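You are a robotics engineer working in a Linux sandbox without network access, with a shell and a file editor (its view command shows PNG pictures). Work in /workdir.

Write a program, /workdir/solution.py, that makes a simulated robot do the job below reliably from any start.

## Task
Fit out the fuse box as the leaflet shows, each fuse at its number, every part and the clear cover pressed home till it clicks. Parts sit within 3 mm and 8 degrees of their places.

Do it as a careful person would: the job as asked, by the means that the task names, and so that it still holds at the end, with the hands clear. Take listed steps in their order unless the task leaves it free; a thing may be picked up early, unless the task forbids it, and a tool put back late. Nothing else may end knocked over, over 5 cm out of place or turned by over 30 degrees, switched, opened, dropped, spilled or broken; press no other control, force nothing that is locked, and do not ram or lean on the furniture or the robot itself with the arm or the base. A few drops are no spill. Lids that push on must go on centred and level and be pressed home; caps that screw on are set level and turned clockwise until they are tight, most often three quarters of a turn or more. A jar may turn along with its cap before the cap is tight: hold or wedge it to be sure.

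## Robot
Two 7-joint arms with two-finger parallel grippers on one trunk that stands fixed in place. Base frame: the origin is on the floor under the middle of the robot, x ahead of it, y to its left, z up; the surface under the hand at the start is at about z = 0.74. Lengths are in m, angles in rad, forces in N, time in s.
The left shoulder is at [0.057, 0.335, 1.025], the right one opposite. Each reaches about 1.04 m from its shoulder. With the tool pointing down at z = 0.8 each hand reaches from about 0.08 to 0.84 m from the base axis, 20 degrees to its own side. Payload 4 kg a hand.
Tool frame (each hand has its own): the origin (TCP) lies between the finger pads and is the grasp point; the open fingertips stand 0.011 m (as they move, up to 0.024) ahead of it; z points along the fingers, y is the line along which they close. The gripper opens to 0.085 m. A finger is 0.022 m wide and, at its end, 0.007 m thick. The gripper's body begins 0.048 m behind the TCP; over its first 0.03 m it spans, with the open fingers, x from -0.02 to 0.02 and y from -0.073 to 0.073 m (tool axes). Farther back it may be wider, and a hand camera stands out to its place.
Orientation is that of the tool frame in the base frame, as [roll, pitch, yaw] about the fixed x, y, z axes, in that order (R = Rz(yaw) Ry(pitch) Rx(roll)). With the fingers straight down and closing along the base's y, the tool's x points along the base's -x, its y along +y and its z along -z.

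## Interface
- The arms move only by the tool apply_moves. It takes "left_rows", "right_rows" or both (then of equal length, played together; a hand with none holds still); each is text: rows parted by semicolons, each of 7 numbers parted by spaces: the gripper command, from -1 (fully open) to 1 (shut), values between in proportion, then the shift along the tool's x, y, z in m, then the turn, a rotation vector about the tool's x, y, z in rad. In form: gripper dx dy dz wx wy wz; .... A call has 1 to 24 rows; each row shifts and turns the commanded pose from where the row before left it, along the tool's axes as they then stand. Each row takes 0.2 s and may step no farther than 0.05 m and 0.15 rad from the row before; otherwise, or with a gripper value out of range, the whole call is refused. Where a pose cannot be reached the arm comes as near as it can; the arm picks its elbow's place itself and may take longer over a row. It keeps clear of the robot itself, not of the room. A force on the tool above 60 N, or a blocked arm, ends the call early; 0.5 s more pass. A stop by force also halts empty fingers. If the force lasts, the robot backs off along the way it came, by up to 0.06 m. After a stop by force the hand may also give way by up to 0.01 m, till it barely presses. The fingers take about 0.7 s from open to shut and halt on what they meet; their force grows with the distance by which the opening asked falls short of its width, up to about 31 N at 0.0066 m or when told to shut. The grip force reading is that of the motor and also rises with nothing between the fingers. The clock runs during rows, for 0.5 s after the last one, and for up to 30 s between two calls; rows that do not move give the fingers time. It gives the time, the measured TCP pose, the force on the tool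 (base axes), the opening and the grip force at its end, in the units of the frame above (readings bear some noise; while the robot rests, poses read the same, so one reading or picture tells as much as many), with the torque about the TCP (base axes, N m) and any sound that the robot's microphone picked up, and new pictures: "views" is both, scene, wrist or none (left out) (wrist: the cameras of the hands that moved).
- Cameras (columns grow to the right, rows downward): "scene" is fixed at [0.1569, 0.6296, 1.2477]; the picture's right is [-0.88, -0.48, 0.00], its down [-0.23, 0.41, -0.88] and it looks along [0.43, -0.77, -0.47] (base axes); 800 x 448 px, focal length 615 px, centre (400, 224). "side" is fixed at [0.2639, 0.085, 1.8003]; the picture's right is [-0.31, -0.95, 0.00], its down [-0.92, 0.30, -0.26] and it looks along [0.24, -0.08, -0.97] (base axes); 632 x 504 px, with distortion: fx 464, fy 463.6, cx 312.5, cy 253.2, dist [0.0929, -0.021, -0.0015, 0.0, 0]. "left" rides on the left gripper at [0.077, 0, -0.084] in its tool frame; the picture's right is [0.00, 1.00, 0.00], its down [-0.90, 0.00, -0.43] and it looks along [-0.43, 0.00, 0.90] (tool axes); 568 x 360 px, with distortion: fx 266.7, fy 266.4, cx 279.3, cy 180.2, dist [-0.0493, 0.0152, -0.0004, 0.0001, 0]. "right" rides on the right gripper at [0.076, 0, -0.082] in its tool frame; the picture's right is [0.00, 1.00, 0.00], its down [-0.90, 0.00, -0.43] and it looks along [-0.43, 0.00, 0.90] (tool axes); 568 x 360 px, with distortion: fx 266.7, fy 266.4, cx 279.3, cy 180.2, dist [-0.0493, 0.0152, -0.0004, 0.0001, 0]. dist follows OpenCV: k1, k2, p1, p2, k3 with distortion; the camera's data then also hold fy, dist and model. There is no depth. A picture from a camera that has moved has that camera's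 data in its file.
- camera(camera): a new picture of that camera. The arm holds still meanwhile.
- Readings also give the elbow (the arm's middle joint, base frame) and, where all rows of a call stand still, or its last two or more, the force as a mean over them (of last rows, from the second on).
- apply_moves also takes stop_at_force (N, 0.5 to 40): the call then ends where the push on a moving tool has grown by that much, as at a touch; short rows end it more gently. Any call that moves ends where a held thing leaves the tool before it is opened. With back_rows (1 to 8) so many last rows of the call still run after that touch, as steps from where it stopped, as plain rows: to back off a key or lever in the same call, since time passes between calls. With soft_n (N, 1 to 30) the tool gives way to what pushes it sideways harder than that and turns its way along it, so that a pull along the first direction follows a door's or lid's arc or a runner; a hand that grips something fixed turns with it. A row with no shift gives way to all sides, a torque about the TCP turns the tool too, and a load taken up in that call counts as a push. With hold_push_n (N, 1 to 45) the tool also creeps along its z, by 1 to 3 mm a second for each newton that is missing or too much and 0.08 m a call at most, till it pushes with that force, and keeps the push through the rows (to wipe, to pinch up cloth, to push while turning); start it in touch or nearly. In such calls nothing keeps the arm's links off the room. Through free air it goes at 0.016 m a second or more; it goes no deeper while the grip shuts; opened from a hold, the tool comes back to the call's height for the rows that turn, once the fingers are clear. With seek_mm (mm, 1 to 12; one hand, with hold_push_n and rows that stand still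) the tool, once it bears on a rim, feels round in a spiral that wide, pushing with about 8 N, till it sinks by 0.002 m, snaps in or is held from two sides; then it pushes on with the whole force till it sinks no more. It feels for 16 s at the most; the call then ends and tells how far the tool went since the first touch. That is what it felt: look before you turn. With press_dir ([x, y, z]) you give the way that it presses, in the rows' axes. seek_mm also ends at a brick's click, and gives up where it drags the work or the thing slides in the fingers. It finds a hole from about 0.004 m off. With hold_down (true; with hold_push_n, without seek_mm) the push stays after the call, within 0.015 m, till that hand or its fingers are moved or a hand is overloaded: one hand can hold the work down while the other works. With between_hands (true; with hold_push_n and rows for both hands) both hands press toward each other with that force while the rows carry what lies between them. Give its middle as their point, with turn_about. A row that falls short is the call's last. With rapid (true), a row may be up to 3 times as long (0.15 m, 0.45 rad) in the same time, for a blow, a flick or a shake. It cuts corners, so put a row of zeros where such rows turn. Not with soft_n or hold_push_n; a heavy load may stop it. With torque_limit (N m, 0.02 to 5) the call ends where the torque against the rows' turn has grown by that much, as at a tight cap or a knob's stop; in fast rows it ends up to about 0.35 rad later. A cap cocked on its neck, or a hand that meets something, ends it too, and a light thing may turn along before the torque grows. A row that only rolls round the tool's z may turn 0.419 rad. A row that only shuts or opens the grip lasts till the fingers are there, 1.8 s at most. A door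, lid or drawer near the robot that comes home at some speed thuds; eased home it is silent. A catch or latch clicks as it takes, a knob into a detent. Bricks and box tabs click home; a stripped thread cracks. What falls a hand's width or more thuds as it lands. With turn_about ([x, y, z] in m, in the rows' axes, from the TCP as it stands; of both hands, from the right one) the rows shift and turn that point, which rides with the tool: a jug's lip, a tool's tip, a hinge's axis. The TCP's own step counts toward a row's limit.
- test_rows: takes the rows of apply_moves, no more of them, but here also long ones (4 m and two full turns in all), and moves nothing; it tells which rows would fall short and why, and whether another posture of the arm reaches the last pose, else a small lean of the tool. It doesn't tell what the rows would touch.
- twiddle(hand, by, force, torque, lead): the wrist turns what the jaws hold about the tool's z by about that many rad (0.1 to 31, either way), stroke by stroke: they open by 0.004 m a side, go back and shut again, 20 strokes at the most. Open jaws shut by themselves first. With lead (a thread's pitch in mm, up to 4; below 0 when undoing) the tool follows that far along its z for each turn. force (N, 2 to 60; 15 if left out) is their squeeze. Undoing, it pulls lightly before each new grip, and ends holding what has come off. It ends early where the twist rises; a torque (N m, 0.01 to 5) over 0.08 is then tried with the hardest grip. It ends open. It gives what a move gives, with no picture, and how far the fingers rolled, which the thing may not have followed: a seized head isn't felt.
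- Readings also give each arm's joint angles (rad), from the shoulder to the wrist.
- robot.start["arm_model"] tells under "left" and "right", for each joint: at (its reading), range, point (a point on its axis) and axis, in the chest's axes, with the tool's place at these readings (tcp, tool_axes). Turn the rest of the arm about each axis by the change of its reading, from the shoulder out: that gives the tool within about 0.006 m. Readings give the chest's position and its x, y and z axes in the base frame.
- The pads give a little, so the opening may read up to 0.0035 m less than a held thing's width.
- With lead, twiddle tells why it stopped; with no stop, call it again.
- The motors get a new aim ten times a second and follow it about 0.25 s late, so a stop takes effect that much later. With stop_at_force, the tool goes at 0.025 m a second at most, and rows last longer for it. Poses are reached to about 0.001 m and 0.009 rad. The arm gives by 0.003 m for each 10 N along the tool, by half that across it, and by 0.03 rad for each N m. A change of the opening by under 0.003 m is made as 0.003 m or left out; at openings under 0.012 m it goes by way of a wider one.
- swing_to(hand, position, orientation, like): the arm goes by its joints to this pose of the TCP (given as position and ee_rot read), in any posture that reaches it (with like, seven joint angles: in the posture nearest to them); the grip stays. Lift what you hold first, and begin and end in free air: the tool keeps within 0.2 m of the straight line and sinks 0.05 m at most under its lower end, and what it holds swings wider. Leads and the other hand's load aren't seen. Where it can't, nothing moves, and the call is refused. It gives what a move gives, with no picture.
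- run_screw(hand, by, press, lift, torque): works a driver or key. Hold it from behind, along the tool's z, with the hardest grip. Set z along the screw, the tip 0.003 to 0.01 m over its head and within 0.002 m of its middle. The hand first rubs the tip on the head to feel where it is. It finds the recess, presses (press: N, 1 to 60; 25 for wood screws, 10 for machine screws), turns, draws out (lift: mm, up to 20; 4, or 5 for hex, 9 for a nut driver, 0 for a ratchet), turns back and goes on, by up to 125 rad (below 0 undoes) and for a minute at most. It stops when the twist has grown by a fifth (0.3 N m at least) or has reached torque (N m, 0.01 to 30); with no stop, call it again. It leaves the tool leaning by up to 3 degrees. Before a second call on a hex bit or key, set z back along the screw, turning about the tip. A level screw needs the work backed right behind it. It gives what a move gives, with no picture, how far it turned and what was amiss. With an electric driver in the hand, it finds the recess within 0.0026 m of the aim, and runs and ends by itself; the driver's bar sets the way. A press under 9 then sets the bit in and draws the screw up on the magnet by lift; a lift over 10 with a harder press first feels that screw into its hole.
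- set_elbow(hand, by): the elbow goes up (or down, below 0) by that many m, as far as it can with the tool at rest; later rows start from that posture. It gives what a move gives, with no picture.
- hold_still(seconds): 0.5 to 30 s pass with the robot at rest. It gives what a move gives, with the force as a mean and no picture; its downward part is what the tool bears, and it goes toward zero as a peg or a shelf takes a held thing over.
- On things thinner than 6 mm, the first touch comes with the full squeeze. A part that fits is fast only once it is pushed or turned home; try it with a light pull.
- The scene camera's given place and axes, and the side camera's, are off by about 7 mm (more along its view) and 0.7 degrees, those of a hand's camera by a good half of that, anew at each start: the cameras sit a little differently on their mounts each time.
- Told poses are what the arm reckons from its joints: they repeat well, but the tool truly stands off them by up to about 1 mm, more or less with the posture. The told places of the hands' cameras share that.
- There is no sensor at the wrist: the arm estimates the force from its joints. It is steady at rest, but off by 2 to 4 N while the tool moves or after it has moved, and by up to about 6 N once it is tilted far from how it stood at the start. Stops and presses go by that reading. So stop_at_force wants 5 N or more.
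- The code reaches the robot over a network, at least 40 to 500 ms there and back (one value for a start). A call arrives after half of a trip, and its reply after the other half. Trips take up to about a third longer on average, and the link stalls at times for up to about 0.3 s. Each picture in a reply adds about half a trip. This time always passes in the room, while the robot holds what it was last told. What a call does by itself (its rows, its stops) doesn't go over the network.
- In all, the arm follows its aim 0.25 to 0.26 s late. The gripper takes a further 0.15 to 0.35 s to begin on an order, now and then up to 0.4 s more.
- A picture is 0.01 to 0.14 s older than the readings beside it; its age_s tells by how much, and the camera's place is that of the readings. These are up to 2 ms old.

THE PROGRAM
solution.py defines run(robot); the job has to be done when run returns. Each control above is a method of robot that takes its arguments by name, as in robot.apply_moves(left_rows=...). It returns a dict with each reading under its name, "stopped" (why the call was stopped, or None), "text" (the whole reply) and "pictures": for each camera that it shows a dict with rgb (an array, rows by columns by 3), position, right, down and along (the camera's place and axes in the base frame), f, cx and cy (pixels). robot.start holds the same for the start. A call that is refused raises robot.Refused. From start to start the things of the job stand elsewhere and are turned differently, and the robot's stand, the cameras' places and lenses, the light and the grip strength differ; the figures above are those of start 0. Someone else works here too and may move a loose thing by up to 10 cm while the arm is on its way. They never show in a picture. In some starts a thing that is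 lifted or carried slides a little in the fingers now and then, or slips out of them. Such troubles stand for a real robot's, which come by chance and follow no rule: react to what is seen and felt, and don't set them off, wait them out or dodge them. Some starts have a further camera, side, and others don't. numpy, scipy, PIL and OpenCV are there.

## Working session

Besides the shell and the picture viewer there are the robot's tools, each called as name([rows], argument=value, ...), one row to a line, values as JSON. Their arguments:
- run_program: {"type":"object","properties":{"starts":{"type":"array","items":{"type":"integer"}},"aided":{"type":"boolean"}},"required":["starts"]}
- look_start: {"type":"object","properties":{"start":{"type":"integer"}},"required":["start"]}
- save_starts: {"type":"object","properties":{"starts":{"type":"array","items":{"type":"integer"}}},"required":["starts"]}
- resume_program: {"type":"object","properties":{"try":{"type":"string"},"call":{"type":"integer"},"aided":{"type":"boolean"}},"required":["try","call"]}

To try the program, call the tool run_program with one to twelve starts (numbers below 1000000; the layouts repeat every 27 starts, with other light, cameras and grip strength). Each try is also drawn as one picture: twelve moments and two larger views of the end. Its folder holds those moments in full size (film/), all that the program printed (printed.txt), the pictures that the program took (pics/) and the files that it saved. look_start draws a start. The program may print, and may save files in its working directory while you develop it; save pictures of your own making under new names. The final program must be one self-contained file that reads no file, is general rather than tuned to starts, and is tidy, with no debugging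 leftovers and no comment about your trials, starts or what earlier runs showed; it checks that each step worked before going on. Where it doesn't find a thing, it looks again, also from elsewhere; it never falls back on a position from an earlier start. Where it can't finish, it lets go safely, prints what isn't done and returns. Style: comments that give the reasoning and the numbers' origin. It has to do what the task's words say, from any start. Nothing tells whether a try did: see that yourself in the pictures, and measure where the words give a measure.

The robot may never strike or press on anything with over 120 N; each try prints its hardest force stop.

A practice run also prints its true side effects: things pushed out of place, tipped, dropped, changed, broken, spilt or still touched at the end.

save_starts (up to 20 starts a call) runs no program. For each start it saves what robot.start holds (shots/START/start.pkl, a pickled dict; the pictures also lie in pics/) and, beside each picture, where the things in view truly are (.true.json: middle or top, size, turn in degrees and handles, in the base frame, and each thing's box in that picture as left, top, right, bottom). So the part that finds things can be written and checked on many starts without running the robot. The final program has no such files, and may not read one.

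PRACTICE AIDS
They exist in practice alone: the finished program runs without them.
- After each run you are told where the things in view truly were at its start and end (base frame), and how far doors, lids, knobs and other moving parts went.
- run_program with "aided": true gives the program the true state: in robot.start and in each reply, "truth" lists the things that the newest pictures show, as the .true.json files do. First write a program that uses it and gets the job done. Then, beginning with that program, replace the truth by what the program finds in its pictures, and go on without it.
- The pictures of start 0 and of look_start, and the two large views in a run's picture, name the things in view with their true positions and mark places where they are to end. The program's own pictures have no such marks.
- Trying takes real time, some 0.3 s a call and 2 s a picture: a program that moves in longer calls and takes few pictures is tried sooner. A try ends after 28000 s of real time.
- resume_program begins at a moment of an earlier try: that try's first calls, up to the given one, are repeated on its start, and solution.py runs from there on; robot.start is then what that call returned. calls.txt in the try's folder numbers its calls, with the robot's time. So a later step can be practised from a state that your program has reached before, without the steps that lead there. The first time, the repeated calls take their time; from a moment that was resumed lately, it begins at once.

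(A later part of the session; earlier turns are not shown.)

```bash
cd /workdir; grep -E "^##|rake|inspected" runs/052_start*/log.txt | cut -c1-220 | head -120
```

```text
runs/052_start1615/log.txt:## 129 t=181 cpu=34 real=271 black relay: it slipped out of the fingers
runs/052_start1615/log.txt:   inspected black relay -> black relay [492.4  20.1 747. ] flat head -21 cant 0 q 0.89 cr 1
runs/052_start1615/log.txt:## 211 t=313 cpu=52 real=448 black relay is home
runs/052_start1615/log.txt:## 256 t=381 cpu=55 real=519 white relay is home
runs/052_start1615/log.txt:## 293 t=436 cpu=57 real=585 DROP gap
runs/052_start1615/log.txt:## 293 t=436 cpu=57 real=585 green 30 A fuse: dropped on purpose
runs/052_start1615/log.txt:   inspected green 30 A fuse -> green 30 A fuse [620.5  16.6 773.7] free head 6 cant 59 q 0.92 cr 1
runs/052_start1615/log.txt:309 459s put_in/fetch/rake l 16 [590.7  42.  844.3] w30.0 F [1. 5. 3.]   [-0.   1.  -1.1  1.4  1.   1.1  1.6] el 1.24
runs/052_start1615/log.txt:310 460s put_in/fetch/rake l 3 [596.5  39.1 846.1] w30.0 F [0. 2. 1.]   [ 0.1  1.1 -1.1  1.1  0.9  1.4  2.1] el 1.21
runs/052_start1615/log.txt:311 461s put_in/fetch/rake l 1 [595.3  38.1 844.7] w30.0 F [1. 3. 1.]   
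runs/052_start1615/log.txt:312 466s put_in/fetch/rake/touch_down l 23 6 [594.6  38.7 800.7] w29.6 F [ 1. -1.  2.]   
runs/052_start1615/log.txt:313 469s put_in/fetch/rake l 14 10 [623.3  38.6 800.7] w30.0 F [-1.  2.  2.]   
runs/052_start1615/log.txt:314 470s put_in/fetch/rake l 1 [620.9  38.6 802. ] w30.0 F [1. 3. 2.]   
runs/052_start1615/log.txt:315 471s put_in/fetch/rake/rise l 2 [620.3  39.2 846.2] w29.6 F [-2.  1.  1.]   
runs/052_start1615/log.txt:## 315 t=471 cpu=61 real=626 green 30 A fuse: no hand can get at it
runs/052_start1615/log.txt:   inspected green 30 A fuse -> green 30 A fuse [680.8  -0.6 746.1] down head -33 cant 90 q 0.89 cr 0
runs/052_start1615/log.txt:   inspected green 30 A fuse -> green 30 A fuse [418.3 139.4 746.1] down head -12 cant 90 q 0.85 cr 0
runs/052_start1615/log.txt:## 394 t=590 cpu=68 real=767 DROP gap
runs/052_start1615/log.txt:## 394 t=590 cpu=68 real=767 green 30 A fuse: dropped on purpose
runs/052_start1615/log.txt:   inspected green 30 A fuse -> green 30 A fuse [583.3  12.6 766.6] free head -151 cant 4 q 0.95 cr 1
runs/052_start1615/log.txt:## 419 t=628 cpu=72 real=810 green 30 A fuse: the fingers did not close on it as planned
runs/052_start1615/log.txt:   inspected green 30 A fuse -> green 30 A fuse [584.9   6.6 766.5] free head -172 cant 5 q 0.94 cr 1
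runs/052_start1615/log.txt:## 481 t=720 cpu=77 real=916 green 30 A fuse is home
runs/052_start1615/log.txt:## 481 t=720 cpu=77 real=916 Not fitted: white relay, black relay, flasher, igniter, diode, blue 15 A fuse, red 10 A fuse, orange 5 A fuse, yellow 20 A fuse, red 10 A fuse, purple 3 A fuse, blu
runs/052_start1615/log.txt:## 483 t=723 cpu=77 real=919 end
runs/052_start1616/log.txt:## 153 t=240 cpu=49 real=373 black relay is home
runs/052_start1616/log.txt:## 196 t=304 cpu=52 real=446 white relay is home
runs/052_start1616/log.txt:## 233 t=364 cpu=54 real=505 DROP gap
runs/052_start1616/log.txt:## 233 t=364 cpu=54 real=505 green 30 A fuse: dropped on purpose
runs/052_start1616/log.txt:   inspected green 30 A fuse -> green 30 A fuse [620.1  16.6 775.5] free head 1 cant 61 q 0.93 cr 1
runs/052_start1616/log.txt:249 388s put_in/fetch/rake l 16 [592.8  -4.2 842.5] w65.1 F [-0. -0. -0.]   [ 0.1  1.1 -1.   1.2  0.9  1.1  1.6] el 1.23
runs/052_start1616/log.txt:250 390s put_in/fetch/rake l 4 [597.  -16.8 837.3] w65.1 F [0. 2. 1.]   [ 0.2  1.2 -1.   1.   0.9  1.4  2.1] el 1.19
runs/052_start1616/log.txt:251 391s put_in/fetch/rake l 1 [596.8 -16.5 838.6] w65.1 F [-2.  2.  0.]   
runs/052_start1616/log.txt:252 396s put_in/fetch/rake/touch_down l 23 6 [597.  -16.2 792. ] w65.1 F [2. 2. 1.]   
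runs/052_start1616/log.txt:253 399s put_in/fetch/rake l 14 10 [623.7 -16.8 793.6] w65.1 F [-1.  0.  2.]   
runs/052_start1616/log.txt:254 400s put_in/fetch/rake l 1 [621.4 -16.  793.5] w65.1 F [0. 2. 1.]   
runs/052_start1616/log.txt:255 401s put_in/fetch/rake/rise l 2 [620.2 -16.7 838.9] w65.1 F [-1.  2. -1.]   
runs/052_start1616/log.txt:## 255 t=401 cpu=59 real=544 green 30 A fuse: no hand can get at it
runs/052_start1616/log.txt:   inspected green 30 A fuse -> green 30 A fuse [676.7   3.8 749.8] edge head -52 cant 90 q 0.85 cr 0
runs/052_start1616/log.txt:   inspected green 30 A fuse -> green 30 A fuse [418.1 183.3 749.8] edge head -14 cant 90 q 0.79 cr 0
runs/052_start1616/log.txt:## 310 t=486 cpu=65 real=640 green 30 A fuse: it slipped out of the fingers
runs/052_start1616/log.txt:   inspected green 30 A fuse -> green 30 A fuse [314.2 164.9 749.8] edge head 112 cant 90 q 0.81 cr 0
runs/052_start1616/log.txt:## 362 t=566 cpu=70 real=732 DROP gap
runs/052_start1616/log.txt:## 362 t=566 cpu=70 real=732 green 30 A fuse: dropped on purpose
runs/052_start1616/log.txt:## 367 t=574 cpu=70 real=739 green 30 A fuse: no hand can get at it
runs/052_start1616/log.txt:   inspected green 30 A fuse -> green 30 A fuse [770.   14.3 742.8] flat head -179 cant 0 q 0.89 cr 0
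runs/052_start1616/log.txt:## 378 t=589 cpu=72 real=756 green 30 A fuse: no hand can get at it
runs/052_start1616/log.txt:   inspected green 30 A fuse -> green 30 A fuse [769.8  14.2 742.8] flat head -180 cant 0 q 0.89 cr 0
runs/052_start1616/log.txt:## 390 t=605 cpu=74 real=775 green 30 A fuse: no hand can get at it
runs/052_start1616/log.txt:   inspected green 30 A fuse -> green 30 A fuse [769.9  14.5 742.8] flat head -179 cant 0 q 0.88 cr 0
runs/052_start1616/log.txt:## 403 t=626 cpu=76 real=796 green 30 A fuse: no hand can get at it
runs/052_start1616/log.txt:   inspected green 30 A fuse -> green 30 A fuse [769.9  14.2 742.8] flat head -179 cant 0 q 0.90 cr 0
runs/052_start1616/log.txt:## 416 t=643 cpu=78 real=816 green 30 A fuse: no hand can get at it
runs/052_start1616/log.txt:   inspected green 30 A fuse -> green 30 A fuse [769.9  14.2 742.8] flat head -179 cant 0 q 0.89 cr 0
runs/052_start1616/log.txt:## 429 t=662 cpu=80 real=836 green 30 A fuse: no hand can get at it
runs/052_start1616/log.txt:   inspected green 30 A fuse -> green 30 A fuse [770.   14.6 742.8] flat head -179 cant 0 q 0.90 cr 0
runs/052_start1616/log.txt:## 442 t=681 cpu=82 real=857 green 30 A fuse: no hand can get at it
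runs/052_start1616/log.txt:   inspected green 30 A fuse -> green 30 A fuse [770.   14.2 742.8] flat head -180 cant 0 q 0.90 cr 0
runs/052_start1616/log.txt:## 455 t=701 cpu=84 real=875 green 30 A fuse: no hand can get at it
runs/052_start1616/log.txt:   inspected green 30 A fuse -> green 30 A fuse [770.   14.4 742.8] flat head -179 cant 0 q 0.90 cr 0
runs/052_start1616/log.txt:## 467 t=718 cpu=86 real=898 green 30 A fuse: no hand can get at it
runs/052_start1616/log.txt:   inspected green 30 A fuse -> green 30 A fuse [770.   14.5 742.8] flat head -179 cant 0 q 0.89 cr 0
runs/052_start1616/log.txt:## 480 t=739 cpu=89 real=919 green 30 A fuse: no hand can get at it
runs/052_start1616/log.txt:   inspected green 30 A fuse -> green 30 A fuse [770.   14.5 742.8] flat head -179 cant 0 q 0.90 cr 0
runs/052_start1616/log.txt:## 492 t=757 cpu=91 real=940 green 30 A fuse: no hand can get at it
runs/052_start1616/log.txt:## 493 t=761 cpu=91 real=943 Traceback (most recent call last):
runs/052_start1616/log.txt:## 493 t=761 cpu=91 real=943 end
runs/052_start1617/log.txt:## 153 t=246 cpu=46 real=371 black relay is home
runs/052_start1617/log.txt:## 198 t=318 cpu=49 real=452 white relay is home
runs/052_start1617/log.txt:   inspected green 30 A fuse -> green 30 A fuse [677.3 299.7 760.6] up head 2 cant 90 q 0.83 cr 1
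runs/052_start1617/log.txt:## 262 t=415 cpu=54 real=557 DROP gap
runs/052_start1617/log.txt:## 262 t=415 cpu=54 real=557 green 30 A fuse: dropped on purpose
runs/052_start1617/log.txt:   inspected green 30 A fuse -> green 30 A fuse [659.7  68.8 773. ] free head 1 cant 51 q 0.92 cr 1
runs/052_start1617/log.txt:282 447s put_in/fetch/rake l 5 [682.5  89.8 845.8] w30.4 F [-0.  2. -1.]   [ 0.3  1.  -0.1  0.8  0.1  1.3 -0.4] el 1.23
runs/052_start1617/log.txt:283 448s put_in/fetch/rake l 1 [682.4  89.9 845.6] w30.4 F [ 0.  2. -0.]   
runs/052_start1617/log.txt:284 453s put_in/fetch/rake/touch_down l 23 6 [683.1  89.6 802.4] w30.4 F [-0.  0.  1.]   
runs/052_start1617/log.txt:285 457s put_in/fetch/rake l 14 10 [657.3  90.8 801.5] w30.4 F [1. 2. 2.]   
runs/052_start1617/log.txt:286 457s put_in/fetch/rake l 1 [657.8  90.  801.3] w30.4 F [-1.  3.  2.]   
runs/052_start1617/log.txt:287 459s put_in/fetch/rake/rise l 2 [659.   90.3 845.1] w30.4 F [0. 0. 1.]   
runs/052_start1617/log.txt:## 287 t=459 cpu=59 real=607 green 30 A fuse: no hand can get at it
runs/052_start1617/log.txt:   inspected green 30 A fuse -> green 30 A fuse [657.8  68.7 773.5] free head -1 cant 51 q 0.91 cr 1
runs/052_start1617/log.txt:307 492s put_in/fetch/rake l 5 [680.9  50.8 845.2] w30.4 F [-0.  1. -0.]   [ 0.4  1.1 -0.1  0.7  0.1  1.4 -0.4] el 1.22
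runs/052_start1617/log.txt:308 493s put_in/fetch/rake l 1 [681.1  51.  845.2] w30.4 F [-0.  1.  0.]   
runs/052_start1617/log.txt:309 499s put_in/fetch/rake/touch_down l 23 6 [680.8  50.  799. ] w30.4 F [-0.  1.  0.]   
runs/052_start1617/log.txt:310 502s put_in/fetch/rake l 14 10 [654.7  49.9 800. ] w30.4 F [ 2.  1. -0.]   
runs/052_start1617/log.txt:311 503s put_in/fetch/rake l 1 [657.5  50.5 800.1] w30.4 F [ 1.  1. -1.]   
runs/052_start1617/log.txt:312 505s put_in/fetch/rake/rise l 2 [657.   50.1 844. ] w30.4 F [ 1. -0.  1.]   
runs/052_start1617/log.txt:## 312 t=505 cpu=62 real=648 green 30 A fuse: no hand can get at it
runs/052_start1617/log.txt:   inspected green 30 A fuse -> green 30 A fuse [639.1  71.3 767.4] free head -9 cant 10 q 0.94 cr 1
runs/052_start1617/log.txt:329 535s put_in/fetch/rake l 16 [647.7  60.5 839. ] w64.8 F [ 0. -1.  0.]   [ 0.4  0.9 -0.2  1.1  0.2  1.1  0.3] el 1.27
runs/052_start1617/log.txt:330 539s put_in/fetch/rake l 16 [673.   49.9 832.1] w64.8 F [-0.  1.  0.]   [ 0.5  1.1  0.3  0.8 -0.2  1.3 -1.8] el 1.22
runs/052_start1617/log.txt:331 540s put_in/fetch/rake l 1 [675.   48.8 834. ] w64.8 F [-0.  0. -0.]   [ 0.5  1.1  0.3  0.7 -0.3  1.3 -1.9] el 1.22
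runs/052_start1617/log.txt:332 541s put_in/fetch/rake l 1 [675.   48.7 831.5] w64.8 F [0. 0. 0.]   
runs/052_start1617/log.txt:333 547s put_in/fetch/rake/touch_down l 23 6 [675.   48.9 788.1] w64.8 F [1. 0. 0.]   
runs/052_start1617/log.txt:334 550s put_in/fetch/rake l 14 10 [675.6  75.4 786.6] w64.8 F [ 0. -0.  0.]   
runs/052_start1617/log.txt:335 551s put_in/fetch/rake l 1 [674.7  73.2 786.5] w64.8 F [0. 0. 0.]   
runs/052_start1617/log.txt:336 552s put_in/fetch/rake/rise l 2 [674.9  73.  830.5] w64.8 F [ 1.  1. -0.]   
runs/052_start1617/log.txt:## 336 t=552 cpu=67 real=694 green 30 A fuse: no hand can get at it
runs/052_start1617/log.txt:   inspected green 30 A fuse -> green 30 A fuse [639.3  93.2 765.8] flat head 2 cant 0 q 0.95 cr 1
runs/052_start1617/log.txt:## 387 t=629 cpu=73 real=783 DROP gap
runs/052_start1617/log.txt:## 387 t=629 cpu=73 real=783 green 30 A fuse: dropped on purpose
runs/052_start1617/log.txt:   inspected green 30 A fuse -> green 30 A fuse [657.7  64.8 776.2] free head 1 cant 71 q 0.93 cr 1
runs/052_start1617/log.txt:403 654s put_in/fetch/rake l 3 [680.4  46.5 851.1] w29.6 F [0. 0. 0.]   [ 0.4  1.1 -0.1  0.7  0.1  1.4 -0.5] el 1.22
runs/052_start1617/log.txt:404 655s put_in/fetch/rake l 1 [681.1  46.2 852.3] w29.6 F [-0. -0. -0.]   
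runs/052_start1617/log.txt:405 661s put_in/fetch/rake/touch_down l 23 6 [681.1  46.3 806.7] w29.6 F [ 1. -0.  1.]   
runs/052_start1617/log.txt:406 664s put_in/fetch/rake l 14 10 [654.7  46.3 807.2] w30.0 F [-1. -0.  0.]   
runs/052_start1617/log.txt:407 665s put_in/fetch/rake l 1 [657.1  46.5 806.7] w29.6 F [-0. -1. -0.]   
runs/052_start1617/log.txt:408 666s put_in/fetch/rake/rise l 2 [657.   46.4 851.7] w29.6 F [ 1. -0.  0.]   
runs/052_start1617/log.txt:## 408 t=666 cpu=78 real=821 green 30 A fuse: no hand can get at it
runs/052_start1617/log.txt:   inspected green 30 A fuse -> green 30 A fuse [648.8  69.1 774.1] free head -5 cant 54 q 0.92 cr 1
runs/052_start1617/log.txt:## 469 t=760 cpu=85 real=934 Traceback (most recent call last):
runs/052_start1617/log.txt:## 469 t=760 cpu=85 real=934 end
runs/052_start1619/log.txt:   inspected black relay -> black relay [ 593.2 -336.3  747. ] free head -5 cant 1 q 0.91 cr 1
runs/052_start1619/log.txt:## 159 t=260 cpu=57 real=405 black relay is home
runs/052_start1619/log.txt:   inspected white relay -> white relay [ 633.3 -116.9  751.7] free head -94 cant 31 q 0.82 cr 1
runs/052_start1619/log.txt:## 211 t=347 cpu=68 real=498 white relay is home
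runs/052_start1619/log.txt:   inspected green 30 A fuse -> green 30 A fuse [628.1 400.1 760.7] up head 1 cant 90 q 0.85 cr 1
runs/052_start1619/log.txt:## 261 t=431 cpu=73 real=596 DROP gap
runs/052_start1619/log.txt:## 261 t=431 cpu=73 real=596 green 30 A fuse: dropped on purpose
runs/052_start1619/log.txt:## 303 t=502 cpu=76 real=674 DROP gap
```

```bash
cd /workdir; diff old/solution_051.py core.py; cat tmp/exp_gap.py
```

```text
1412a1413,1438
> def raking_strokes(part, hand, obstacles):
>     """(opening, tool pose, stroke) of the best ways to shove the part out of a gap with the edge of one open finger.
>     The box's and the racks' gaps run along x and y, and 27 mm take a fuse from amid the relays into the open."""
>     near, corners, strokes = obstacles.near(part.middle, 0.3), part.shape().corners() - part.middle, []
>     asides, depths = grid(np.arange(-4, 5, 1) * MM, np.arange(3, 14, 2) * MM).T
>     for way in compass(4):
>         stroke = 27 * MM * way
>         passage = frame(np.outer((0.3, 0.6, 1), stroke) + Z * MM) @ part.pose
>         if part.kind.body.grown(-2 * MM).gaps(passage, near).min() < 0:
>             continue
>         freedom = Shape(np.eye(4), [MM] * 3).gaps(shifted(passage[-1], Z * 0.01), near)[0]
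>         behind = part.middle + way * ((corners @ way).min() - PAD_HALF_WIDTH - 3 * MM)
>         tips = behind + np.outer(asides, np.cross(Z, way)) + np.outer(corners[:, 2].max() - depths, Z)
>         for turn, lean, side, opening in grid((0, np.pi), (0, 12 * DEG), (-1, 1), (0.03, 0.045, 0.065)):
>             tool = frame(turn=-Y * lean) @ pointing_down((0, 0, 0), np.arctan2(way[1], way[0]) + turn)
>             tools = frame(tips) @ tool @ frame((0, -side * (opening + TIP_THICKNESS) / 2, -tip_reach(opening)))
>             rooms = np.min([(finger_shape(opening) + HAND_BODY).gaps(shifted(tools, by), near, 2.5 * MM)
>                             for by in (Z * 0.015, 0 * stroke, stroke / 2, stroke)], 0)
>             # Room for the finger counts most. The lower it pushes, the less the part topples instead of sliding.
>             merits = 4 * rooms + depths - np.abs(asides) + freedom / 2 - 0.01 * lean
>             merits[(rooms < MM) | ~hand.in_reach(tools, 3 * MM) | ~hand.in_reach(shifted(tools, stroke))] = -np.inf
>             if np.isfinite(merits.max()):
>                 strokes.append((merits.max() + RANDOM.uniform(0, 3 * MM), opening, tools[merits.argmax()], stroke))
>     return [stroke[1:] for stroke in sorted(strokes, key=lambda stroke: -stroke[0])[:6]]
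> 
> 
1642a1669,1670
>             if self.setbacks and part.crowded:      # at first it may only have been seen amiss
>                 self.rake(part)
1653a1682,1696
> 
>     def rake(self, part):
>         """Shoves a part that is too hemmed in for any grip toward the open. It has to be found anew after that."""
>         for hand in self.hands_for(part.middle):
>             for opening, tool, stroke in raking_strokes(part, hand, self.bench.clutter(part) + self.bench.fixtures()):
>                 hand.asked, over = opening, shifted(tool, Z * 0.045)
>                 if self.arrive(hand, over, [tool, shifted(tool, stroke)]):
>                     hand.move(over, opening=opening)
>                     if hand.touch_down(tool, farther=0):
>                         hand.move(shifted(tool, stroke), step=2 * MM, stop_at_force=10)
>                         self.bench.loose.remove(part)
>                         self.last_seen[part.kind] = part.middle + stroke
>                     hand.move(shifted(hand.pose, -stroke / 10))
>                     hand.rise(0.045)
>                     return
import sys; sys.path.insert(0,'/workdir')
import dev
from core import *
_ins=Fitter.insert
left=[3]
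def ins(self,step,tool):
    h=self.right
    if step.kind is FUSES[30] and left[0] and dev.S['clock']<dev.S['cap']-130:
        left[0]-=1; rng=dev.S.setdefault('rng',np.random.default_rng(dev.start_no()))
        at=place(self.bench.box,np.array([rng.uniform(58,78),38+rng.uniform(-2,2),rng.uniform(32,36)])*MM)
        for share in(0,.2,.4):
            T=frame(at,tipping(tool,-Z)*share)@shifted(tool,-step.home[:3,3])
            if h.in_reach(T,5*MM): break
        else: T=frame(at,-Y*20*DEG)@shifted(tool,-step.home[:3,3])
        if self.first_reached(h,[(shifted(T,Z*.02),T)]) is not None:
            h.move(T); h.let_go(.04); dev.say('DROP gap')
            raise Setback('dropped on purpose',(step.kind,at))
    _ins(self,step,tool)
Fitter.insert=ins
def run(robot):
    dev.S['cap']=760
    dev.main(robot,[0,1,7])
```

```bash
cd /workdir; for s in 1619 1620 1621 1624 1640; do echo == $s; grep -E "^##|rake l 14|rake r 14|inspected green" runs/052_start$s/log.txt | grep -v relay | cut -c1-150; done; cat tmp/r1.py
```

```text
== 1619
   inspected green 30 A fuse -> green 30 A fuse [628.1 400.1 760.7] up head 1 cant 90 q 0.85 cr 1
## 261 t=431 cpu=73 real=596 DROP gap
## 261 t=431 cpu=73 real=596 green 30 A fuse: dropped on purpose
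## 303 t=502 cpu=76 real=674 DROP gap
## 303 t=502 cpu=76 real=674 green 30 A fuse: dropped on purpose
   inspected green 30 A fuse -> green 30 A fuse [612.2 171.2 772.8] free head 178 cant 48 q 0.94 cr 1
325 542s put_in/fetch/rake l 14 10 [609.3 207.1 794.6] w65.1 F [ 1.  2. -0.]   
## 327 t=544 cpu=80 real=716 green 30 A fuse: no hand can get at it
   inspected green 30 A fuse -> green 30 A fuse [591.5 169.1 766. ] flat head -177 cant 0 q 0.93 cr 1
## 379 t=629 cpu=86 real=813 DROP gap
## 379 t=629 cpu=86 real=813 green 30 A fuse: dropped on purpose
   inspected green 30 A fuse -> green 30 A fuse [589.6 173.1 773. ] edge head -100 cant 90 q 0.90 cr 1
   inspected green 30 A fuse -> green 30 A fuse [437.4  91.8 750. ] edge head -15 cant 90 q 0.82 cr 0
## 464 t=761 cpu=97 real=962 Traceback (most recent call last):
## 464 t=761 cpu=97 real=962 end
== 1620
## 220 t=330 cpu=50 real=475 DROP gap
## 220 t=330 cpu=50 real=475 green 30 A fuse: dropped on purpose
## 272 t=402 cpu=54 real=550 DROP gap
## 272 t=402 cpu=54 real=550 green 30 A fuse: dropped on purpose
   inspected green 30 A fuse -> green 30 A fuse [619.3 -29.4 772.1] free head -178 cant 50 q 0.94 cr 1
293 440s put_in/fetch/rake r 14 10 [621.5 -11.8 797.5] w30.1 F [-1.  1. -1.]   
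## 295 t=443 cpu=57 real=590 green 30 A fuse: no hand can get at it
   inspected green 30 A fuse -> green 30 A fuse [639.3 -28.6 765.1] flat head -168 cant 0 q 0.95 cr 1
## 343 t=516 cpu=62 real=677 DROP gap
## 343 t=516 cpu=62 real=677 green 30 A fuse: dropped on purpose
   inspected green 30 A fuse -> green 30 A fuse [617.4 -29.6 772.5] free head -179 cant 52 q 0.94 cr 1
364 555s put_in/fetch/rake r 14 10 [620.    5.8 791.2] w65.3 F [ 0. -1. -0.]   
## 366 t=557 cpu=67 real=716 green 30 A fuse: no hand can get at it
   inspected green 30 A fuse -> green 30 A fuse [638.1 -31.9 765.1] flat head 172 cant 0 q 0.95 cr 1
## 427 t=648 cpu=73 real=832 green 30 A fuse is home
## 429 t=652 cpu=73 real=836 end
== 1621
## 241 t=416 cpu=68 real=613 DROP gap
## 241 t=416 cpu=68 real=613 green 30 A fuse: dropped on purpose
   inspected green 30 A fuse -> green 30 A fuse [607.4  20.1 772.8] free head 0 cant 51 q 0.92 cr 1
265 462s put_in/fetch/rake l 14 10 [604.8 -16.2 796.3] w65.2 F [ 1.  1. -1.]   
## 267 t=464 cpu=72 real=664 green 30 A fuse: no hand can get at it
   inspected green 30 A fuse -> green 30 A fuse [591.6  22.3 766.3] free head -4 cant 8 q 0.94 cr 1
289 509s put_in/fetch/rake l 14 10 [618.6  23.7 791.2] w45.6 F [0. 1. 2.]   
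## 291 t=511 cpu=76 real=712 green 30 A fuse: no hand can get at it
   inspected green 30 A fuse -> green 30 A fuse [590.6  19.2 765.5] flat head 17 cant 0 q 0.92 cr 1
## 320 t=561 cpu=81 real=765 green 30 A fuse: it slipped out of the fingers
## 363 t=634 cpu=85 real=853 DROP gap
## 363 t=634 cpu=85 real=853 green 30 A fuse: dropped on purpose
   inspected green 30 A fuse -> green 30 A fuse [579.4  -5.2 765.5] flat head -80 cant 0 q 0.95 cr 1
## 428 t=751 cpu=91 real=990 green 30 A fuse is home
## 430 t=755 cpu=91 real=995 end
== 1624
## 238 t=361 cpu=57 real=518 DROP gap
## 238 t=361 cpu=57 real=518 green 30 A fuse: dropped on purpose
   inspected green 30 A fuse -> green 30 A fuse [612.7  68.5 772.3] free head -5 cant 51 q 0.94 cr 1
261 402s put_in/fetch/rake l 14 10 [609.1  50.9 798.1] w29.6 F [-1. -1. -1.]   
## 263 t=404 cpu=61 real=562 green 30 A fuse: no hand can get at it
   inspected green 30 A fuse -> green 30 A fuse [592.9  69.4 766.6] free head 14 cant 10 q 0.93 cr 1
## 278 t=424 cpu=65 real=589 green 30 A fuse: no hand can get at it
   inspected green 30 A fuse -> green 30 A fuse [593.   69.3 765.1] flat head 13 cant 0 q 0.93 cr 1
## 326 t=501 cpu=69 real=672 DROP gap
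## 326 t=501 cpu=69 real=672 green 30 A fuse: dropped on purpose
   inspected green 30 A fuse -> green 30 A fuse [640.1  67.  772.1] edge head 91 cant 90 q 0.94 cr 1
   inspected green 30 A fuse -> green 30 A fuse [398.1 112.6 749.1] edge head -7 cant 90 q 0.84 cr 0
## 403 t=627 cpu=80 real=814 green 30 A fuse: the fingers did not close on it as planned
   inspected green 30 A fuse -> None
## 442 t=684 cpu=83 real=882 green 30 A fuse is home
## 444 t=687 cpu=83 real=887 end
== 1640
   inspected green 30 A fuse -> green 30 A fuse [678.  299.9 760.6] free head 2 cant 85 q 0.83 cr 1
## 262 t=390 cpu=69 real=581 DROP gap
## 262 t=390 cpu=69 real=581 green 30 A fuse: dropped on purpose
   inspected green 30 A fuse -> green 30 A fuse [621.   81.3 774.6] free head 179 cant 78 q 0.75 cr 1
## 289 t=435 cpu=73 real=628 green 30 A fuse: the fingers did not close on it as planned
   inspected green 30 A fuse -> green 30 A fuse [620.1  81.1 768.2] free head 175 cant 14 q 0.80 cr 1
## 313 t=473 cpu=76 real=669 green 30 A fuse: the fingers did not close on it as planned
   inspected green 30 A fuse -> green 30 A fuse [620.   78.7 768.2] free head 176 cant 3 q 0.81 cr 1
## 334 t=502 cpu=80 real=702 green 30 A fuse: the fingers did not close on it as planned
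   inspected green 30 A fuse -> green 30 A fuse [620.2  76.8 769.2] free head 9 cant 21 q 0.83 cr 1
## 359 t=548 cpu=84 real=747 green 30 A fuse: the fingers did not close on it as planned
   inspected green 30 A fuse -> green 30 A fuse [630.5  67.7 770.3] free head -52 cant 86 q 0.91 cr 1
   inspected green 30 A fuse -> green 30 A fuse [446.5  91.1 746. ] down head -13 cant 90 q 0.84 cr 0
## 447 t=680 cpu=94 real=909 green 30 A fuse is home
## 449 t=684 cpu=94 real=913 end
import sys; sys.path.insert(0,'/workdir/tmp')
from sim import *
for bx,by in((.597,.032),(.597,-.068),(.547,-.118)):
  R,F=fitter(bx,by)
  for s in F.bench.steps[:8]: s.done=True
  for name,rest,yaw,at in(('edge',ON_EDGE,90,(59,38)),('edge',ON_EDGE,-90,(72,2)),('up',UPRIGHT,0,(68,-34)),('down',HEAD_DOWN,0,(70,2)),('up',UPRIGHT,0,(68,-73))):
    p=Part.__new__(Part); p.kind=FUSES[15]; p.pose=frame((bx+at[0]*MM,by+at[1]*MM,0),Z*yaw*DEG)@resting(p.kind,rest,.763); p.rest=None; p.crowded=True
    out=[]
    for h in F.hands:
        t=time.time(); S=raking_strokes(p,h,F.bench.fixtures())
        if S:
            o,T,st=S[0]; out.append(f"{h.name} n{len(S)} o{o*1e3:.0f} {np.round(st*1e3)} tip{(finger_shape(o).moved(T).corners()[:,2].min()-.771)*1e3:.0f} {time.time()-t:.1f}s")
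    print(bx,by,name,at,out)
```

```bash
cd /workdir; sed -n 1290,1440p core.py
```

```text
        return found


# ---------------------------------------------------------------- ways to grip

# The parts lie on their sides and go in upright. The hand can lean about 60 degrees with its camera
# on top before it meets the table, so it picks at 60 and is left with 30 for putting in.
SEATING_LEAN = 30 * DEG
BACK_OFF = frame(-Z * 0.055)        # from here the grasp point is in the middle of the hand's picture
SIDE_ROOM = 6 * MM                  # between each open finger and the part


def seating_grip(kind):
    """The tool's pose in the frame of a part that is to be put in. For a part that lies with its y
    axis down, one corner of each fingertip is on the table."""
    tool = pointing_down((0, 0, 0), np.pi / 2, 0 if kind is COVER else SEATING_LEAN)
    corner = np.array([0, PAD_HALF_WIDTH if kind is COVER else kind.thickness / 2, kind.grip - kind.height / 2])
    return shifted(tool, corner - place(tool, (-PAD_HALF_WIDTH, 0, tip_reach(kind.width))))


def ready_pose(kind, middle, axes):
    """A part's pose as seating_grip wants it, from its middle and its level axes."""
    return frame(middle) @ axes @ (UPRIGHT if kind is COVER else FLAT @ HALF_TURN)


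def cant(kind, poses):
    """How far each pose is tilted from lying flat or, for the cover, from standing."""
    up = poses[..., 2, :3]
    level = up[..., 2] if kind is COVER else np.hypot(up[..., 0], up[..., 1]) if kind is FLASHER else np.abs(up[..., 1])
    return np.arccos(np.clip(level, -1, 1))


def laying_leans(kind, held):
    """(cost, lean) for the two best leans of the hand for putting down what it holds like this.
    A part that is let go within 45 degrees of flat topples flat."""
    leans = np.arange(-60, 46, 2.5)
    cants = cant(kind, frame(turn=np.outer(np.pi - leans * DEG, Y)) @ held) / DEG
    costs = np.where(cants < 45, cants / 10, 7) + np.abs(leans) / 30
    gentle = np.where(np.abs(leans) <= max(0, abs(leans[costs.argmin()]) - 20), costs, np.inf)
    return [(costs[k], leans[k] * DEG) for k in {costs.argmin(), gentle.argmin()}]


def roll_of(part):
    """The least turn about its axis that would bring the round flasher's blades level; 0 for other parts."""
    roll = np.arctan2(-part.pose[2, 0], part.pose[2, 1]) if part.kind is FLASHER else 0
    return (roll + np.pi / 2) % np.pi - np.pi / 2


def level_pose(part):
    return part.pose @ frame(turn=Z * roll_of(part))


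def holds(part, hand, failed):
    """For each direction from which the hand could pinch two opposite faces of the part: the costs
    and the tool's poses for several places and depths, the part's width, and its span between the fingers."""
    kind, pose = part.kind, level_pose(part)
    cloud = place(pose, kind.cloud)
    low, high = np.sort(kind.body.moved(pose).corners()[:, 2])[[0, -1]]
    # The fingertips go down to the body's lowest point, or less far: 22 mm of pad, or two thirds of a tall part.
    asides, lifts = grid(np.array([0, -4, 4, -8, 8, -11, 11]) * MM, np.array([0.3, 1.5, 3, 5, 8, 12]) * MM).T
    levels = max(low, high - max(0.022, 0.64 * (high - low))) + lifts
    care = 1 + len(failed)
    # Squeezed between its top and the tips of its blades, a fuse that is not quite level may shoot away.
    risks = 0, 0, 4 if kind in FUSES.values() and not part.lies_free else 1
    for axis, flip in itertools.product(range(3), (-1, 1)):
        across = flip * pose[:3, axis]
        along = cloud @ across
        width, faces = np.ptp(along), [cloud[side * along > (side * along).max() - 0.1 * MM] for side in (-1, 1)]
        if abs(across[2]) > 0.72 or width > FULL_OPENING - 3 * SIDE_ROOM:
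            continue
        down, upright = unit(across * across[2] - Z), frame(part.middle)
        upright[:3, :3] = np.transpose([np.cross(across, down), across, down])
        for lean in (0, -20, 20, -40, 40):
            square = upright @ frame(turn=Y * lean * DEG)
            effort = min(laying_leans(kind, inverse(square) @ pose))[0] / care + abs(lean) / 60 + risks[axis]
            # Beside a wall or far out, the hand may have to come askew. The squeeze then turns the part.
            for skew, tilt in grid((0, -18, 18, -35, 35), (0, -12, 12)):
                tool = frame(part.middle, Z * skew * DEG) @ shifted(square, -part.middle) @ frame(turn=X * tilt * DEG)
                spans = place(inverse(tool), kind.shape.moved(pose).corners())[:, 1]
                if not hand.in_reach(tool, -0.01) or np.ptp(spans) > FULL_OPENING - 2 * SIDE_ROOM:
                    continue
                ends = spans.min() - 2 * SIDE_ROOM, spans.max() + 2 * SIDE_ROOM
                tips = place(tool, grid((-PAD_HALF_WIDTH, PAD_HALF_WIDTH), ends, [0]))
                depths = (levels - tips[:, 2].min() - asides * tool[2, 0]) / tool[2, 2]
                # A good grip has much of each face under its pad, and evenly about the part's middle.
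                shares, offset = 1, 0
                for x, _, z in (place(inverse(tool), face).T for face in faces):
                    inside = (np.abs(x - asides[:, None]) < PAD_HALF_WIDTH) & (z < depths[:, None] - 0.5 * MM)
                    shares = np.minimum(shares, inside.mean(1) * max(1, np.ptp(x) / (2 * PAD_HALF_WIDTH)))
                    offset = offset + inside @ x / np.maximum(inside.sum(1), 1) / 2
                again = sum(abs(old[:3, 1] @ tool[:3, 1]) > 0.9 and old[:3, 2] @ tool[:3, 2] > 0.96 for old in failed)
                costs = (np.interp(shares, (0.1, 0.35, 1), (9, 3.3, 0)) + np.abs(offset) / (4 * MM)
                         + effort + abs(skew) / 14 + abs(tilt) / 8 + 2 * again / care)
                tools = tool @ frame(np.c_[asides, np.full(len(asides), sum(ends) / 2), depths - tip_reach(width)])
                fit = ((shares > (0.6 if kind is FLASHER else 0.45 if axis == 2 else 0.12))
                       & hand.in_reach(tools, 3 * MM) & hand.in_reach(tools @ BACK_OFF, 3 * MM))
                if fit.any():
                    yield costs[fit], tools[fit], width, np.ptp(spans)


def fetching_grips(part, hand, obstacles, failed):
    """(cost, tool pose, opening) of the best grips that are clear of the obstacles, cheapest first.
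    Those that are like one of the failed tool poses cost more, and with each failure here a firm hold
    and room for the fingers count for more against an easy way to lay the part down."""
    near, grips = obstacles.near(part.middle, 0.3), []
    failed = [old for old in failed if np.linalg.norm(old[:3, 3] - part.middle) < 0.05]
    for costs, tools, width, span in sorted(holds(part, hand, failed), key=lambda hold: hold[0].min()):
        if len(grips) == 16 and costs.min() > grips[-1][0]:
            break
        best = (np.inf,)
        # Room between the fingers and the part, room round the fingers (mm), and the cost of having so little.
        for inside, outside, narrow in ((6, 4, 0), (4.5, 2.5, 0.6), (3, 1.5, 1.6), (2, 0.5, 3.2)):
            opening, narrow = span + 2 * inside * MM, narrow * (1 + len(failed) / 2)
            shape = finger_shape(opening, width).grown(np.array([outside, outside, 0]) * MM) + HAND_BODY.grown(2 * MM)
            totals = np.where(shape.gaps(tools, near, MM) > 0, costs + narrow, np.inf)
            best = min(best, (totals.min(), tools[totals.argmin()], opening), key=lambda grip: grip[0])
            if best[0] < costs.min() + narrow + 0.6:
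                break
        if np.isfinite(best[0]):
            grips = sorted([*grips, best], key=lambda grip: grip[0])[:16]
    return grips


def raking_strokes(part, hand, obstacles):
    """(opening, tool pose, stroke) of the best ways to shove the part out of a gap with the edge of one open finger.
    The box's and the racks' gaps run along x and y, and 27 mm take a fuse from amid the relays into the open."""
    near, corners, strokes = obstacles.near(part.middle, 0.3), part.shape().corners() - part.middle, []
    asides, depths = grid(np.arange(-4, 5, 1) * MM, np.arange(3, 14, 2) * MM).T
    for way in compass(4):
        stroke = 27 * MM * way
        passage = frame(np.outer((0.3, 0.6, 1), stroke) + Z * MM) @ part.pose
        if part.kind.body.grown(-2 * MM).gaps(passage, near).min() < 0:
            continue
        freedom = Shape(np.eye(4), [MM] * 3).gaps(shifted(passage[-1], Z * 0.01), near)[0]
        behind = part.middle + way * ((corners @ way).min() - PAD_HALF_WIDTH - 3 * MM)
        tips = behind + np.outer(asides, np.cross(Z, way)) + np.outer(corners[:, 2].max() - depths, Z)
        for turn, lean, side, opening in grid((0, np.pi), (0, 12 * DEG), (-1, 1), (0.03, 0.045, 0.065)):
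            tool = frame(turn=-Y * lean) @ pointing_down((0, 0, 0), np.arctan2(way[1], way[0]) + turn)
            tools = frame(tips) @ tool @ frame((0, -side * (opening + TIP_THICKNESS) / 2, -tip_reach(opening)))
            rooms = np.min([(finger_shape(opening) + HAND_BODY).gaps(shifted(tools, by), near, 2.5 * MM)
                            for by in (Z * 0.015, 0 * stroke, stroke / 2, stroke)], 0)
            # Room for the finger counts most. The lower it pushes, the less the part topples instead of sliding.
            merits = 4 * rooms + depths - np.abs(asides) + freedom / 2 - 0.01 * lean
            merits[(rooms < MM) | ~hand.in_reach(tools, 3 * MM) | ~hand.in_reach(shifted(tools, stroke))] = -np.inf
            if np.isfinite(merits.max()):
                strokes.append((merits.max() + RANDOM.uniform(0, 3 * MM), opening, tools[merits.argmax()], stroke))
    return [stroke[1:] for stroke in sorted(strokes, key=lambda stroke: -stroke[0])[:6]]


# ---------------------------------------------------------------- the job
```

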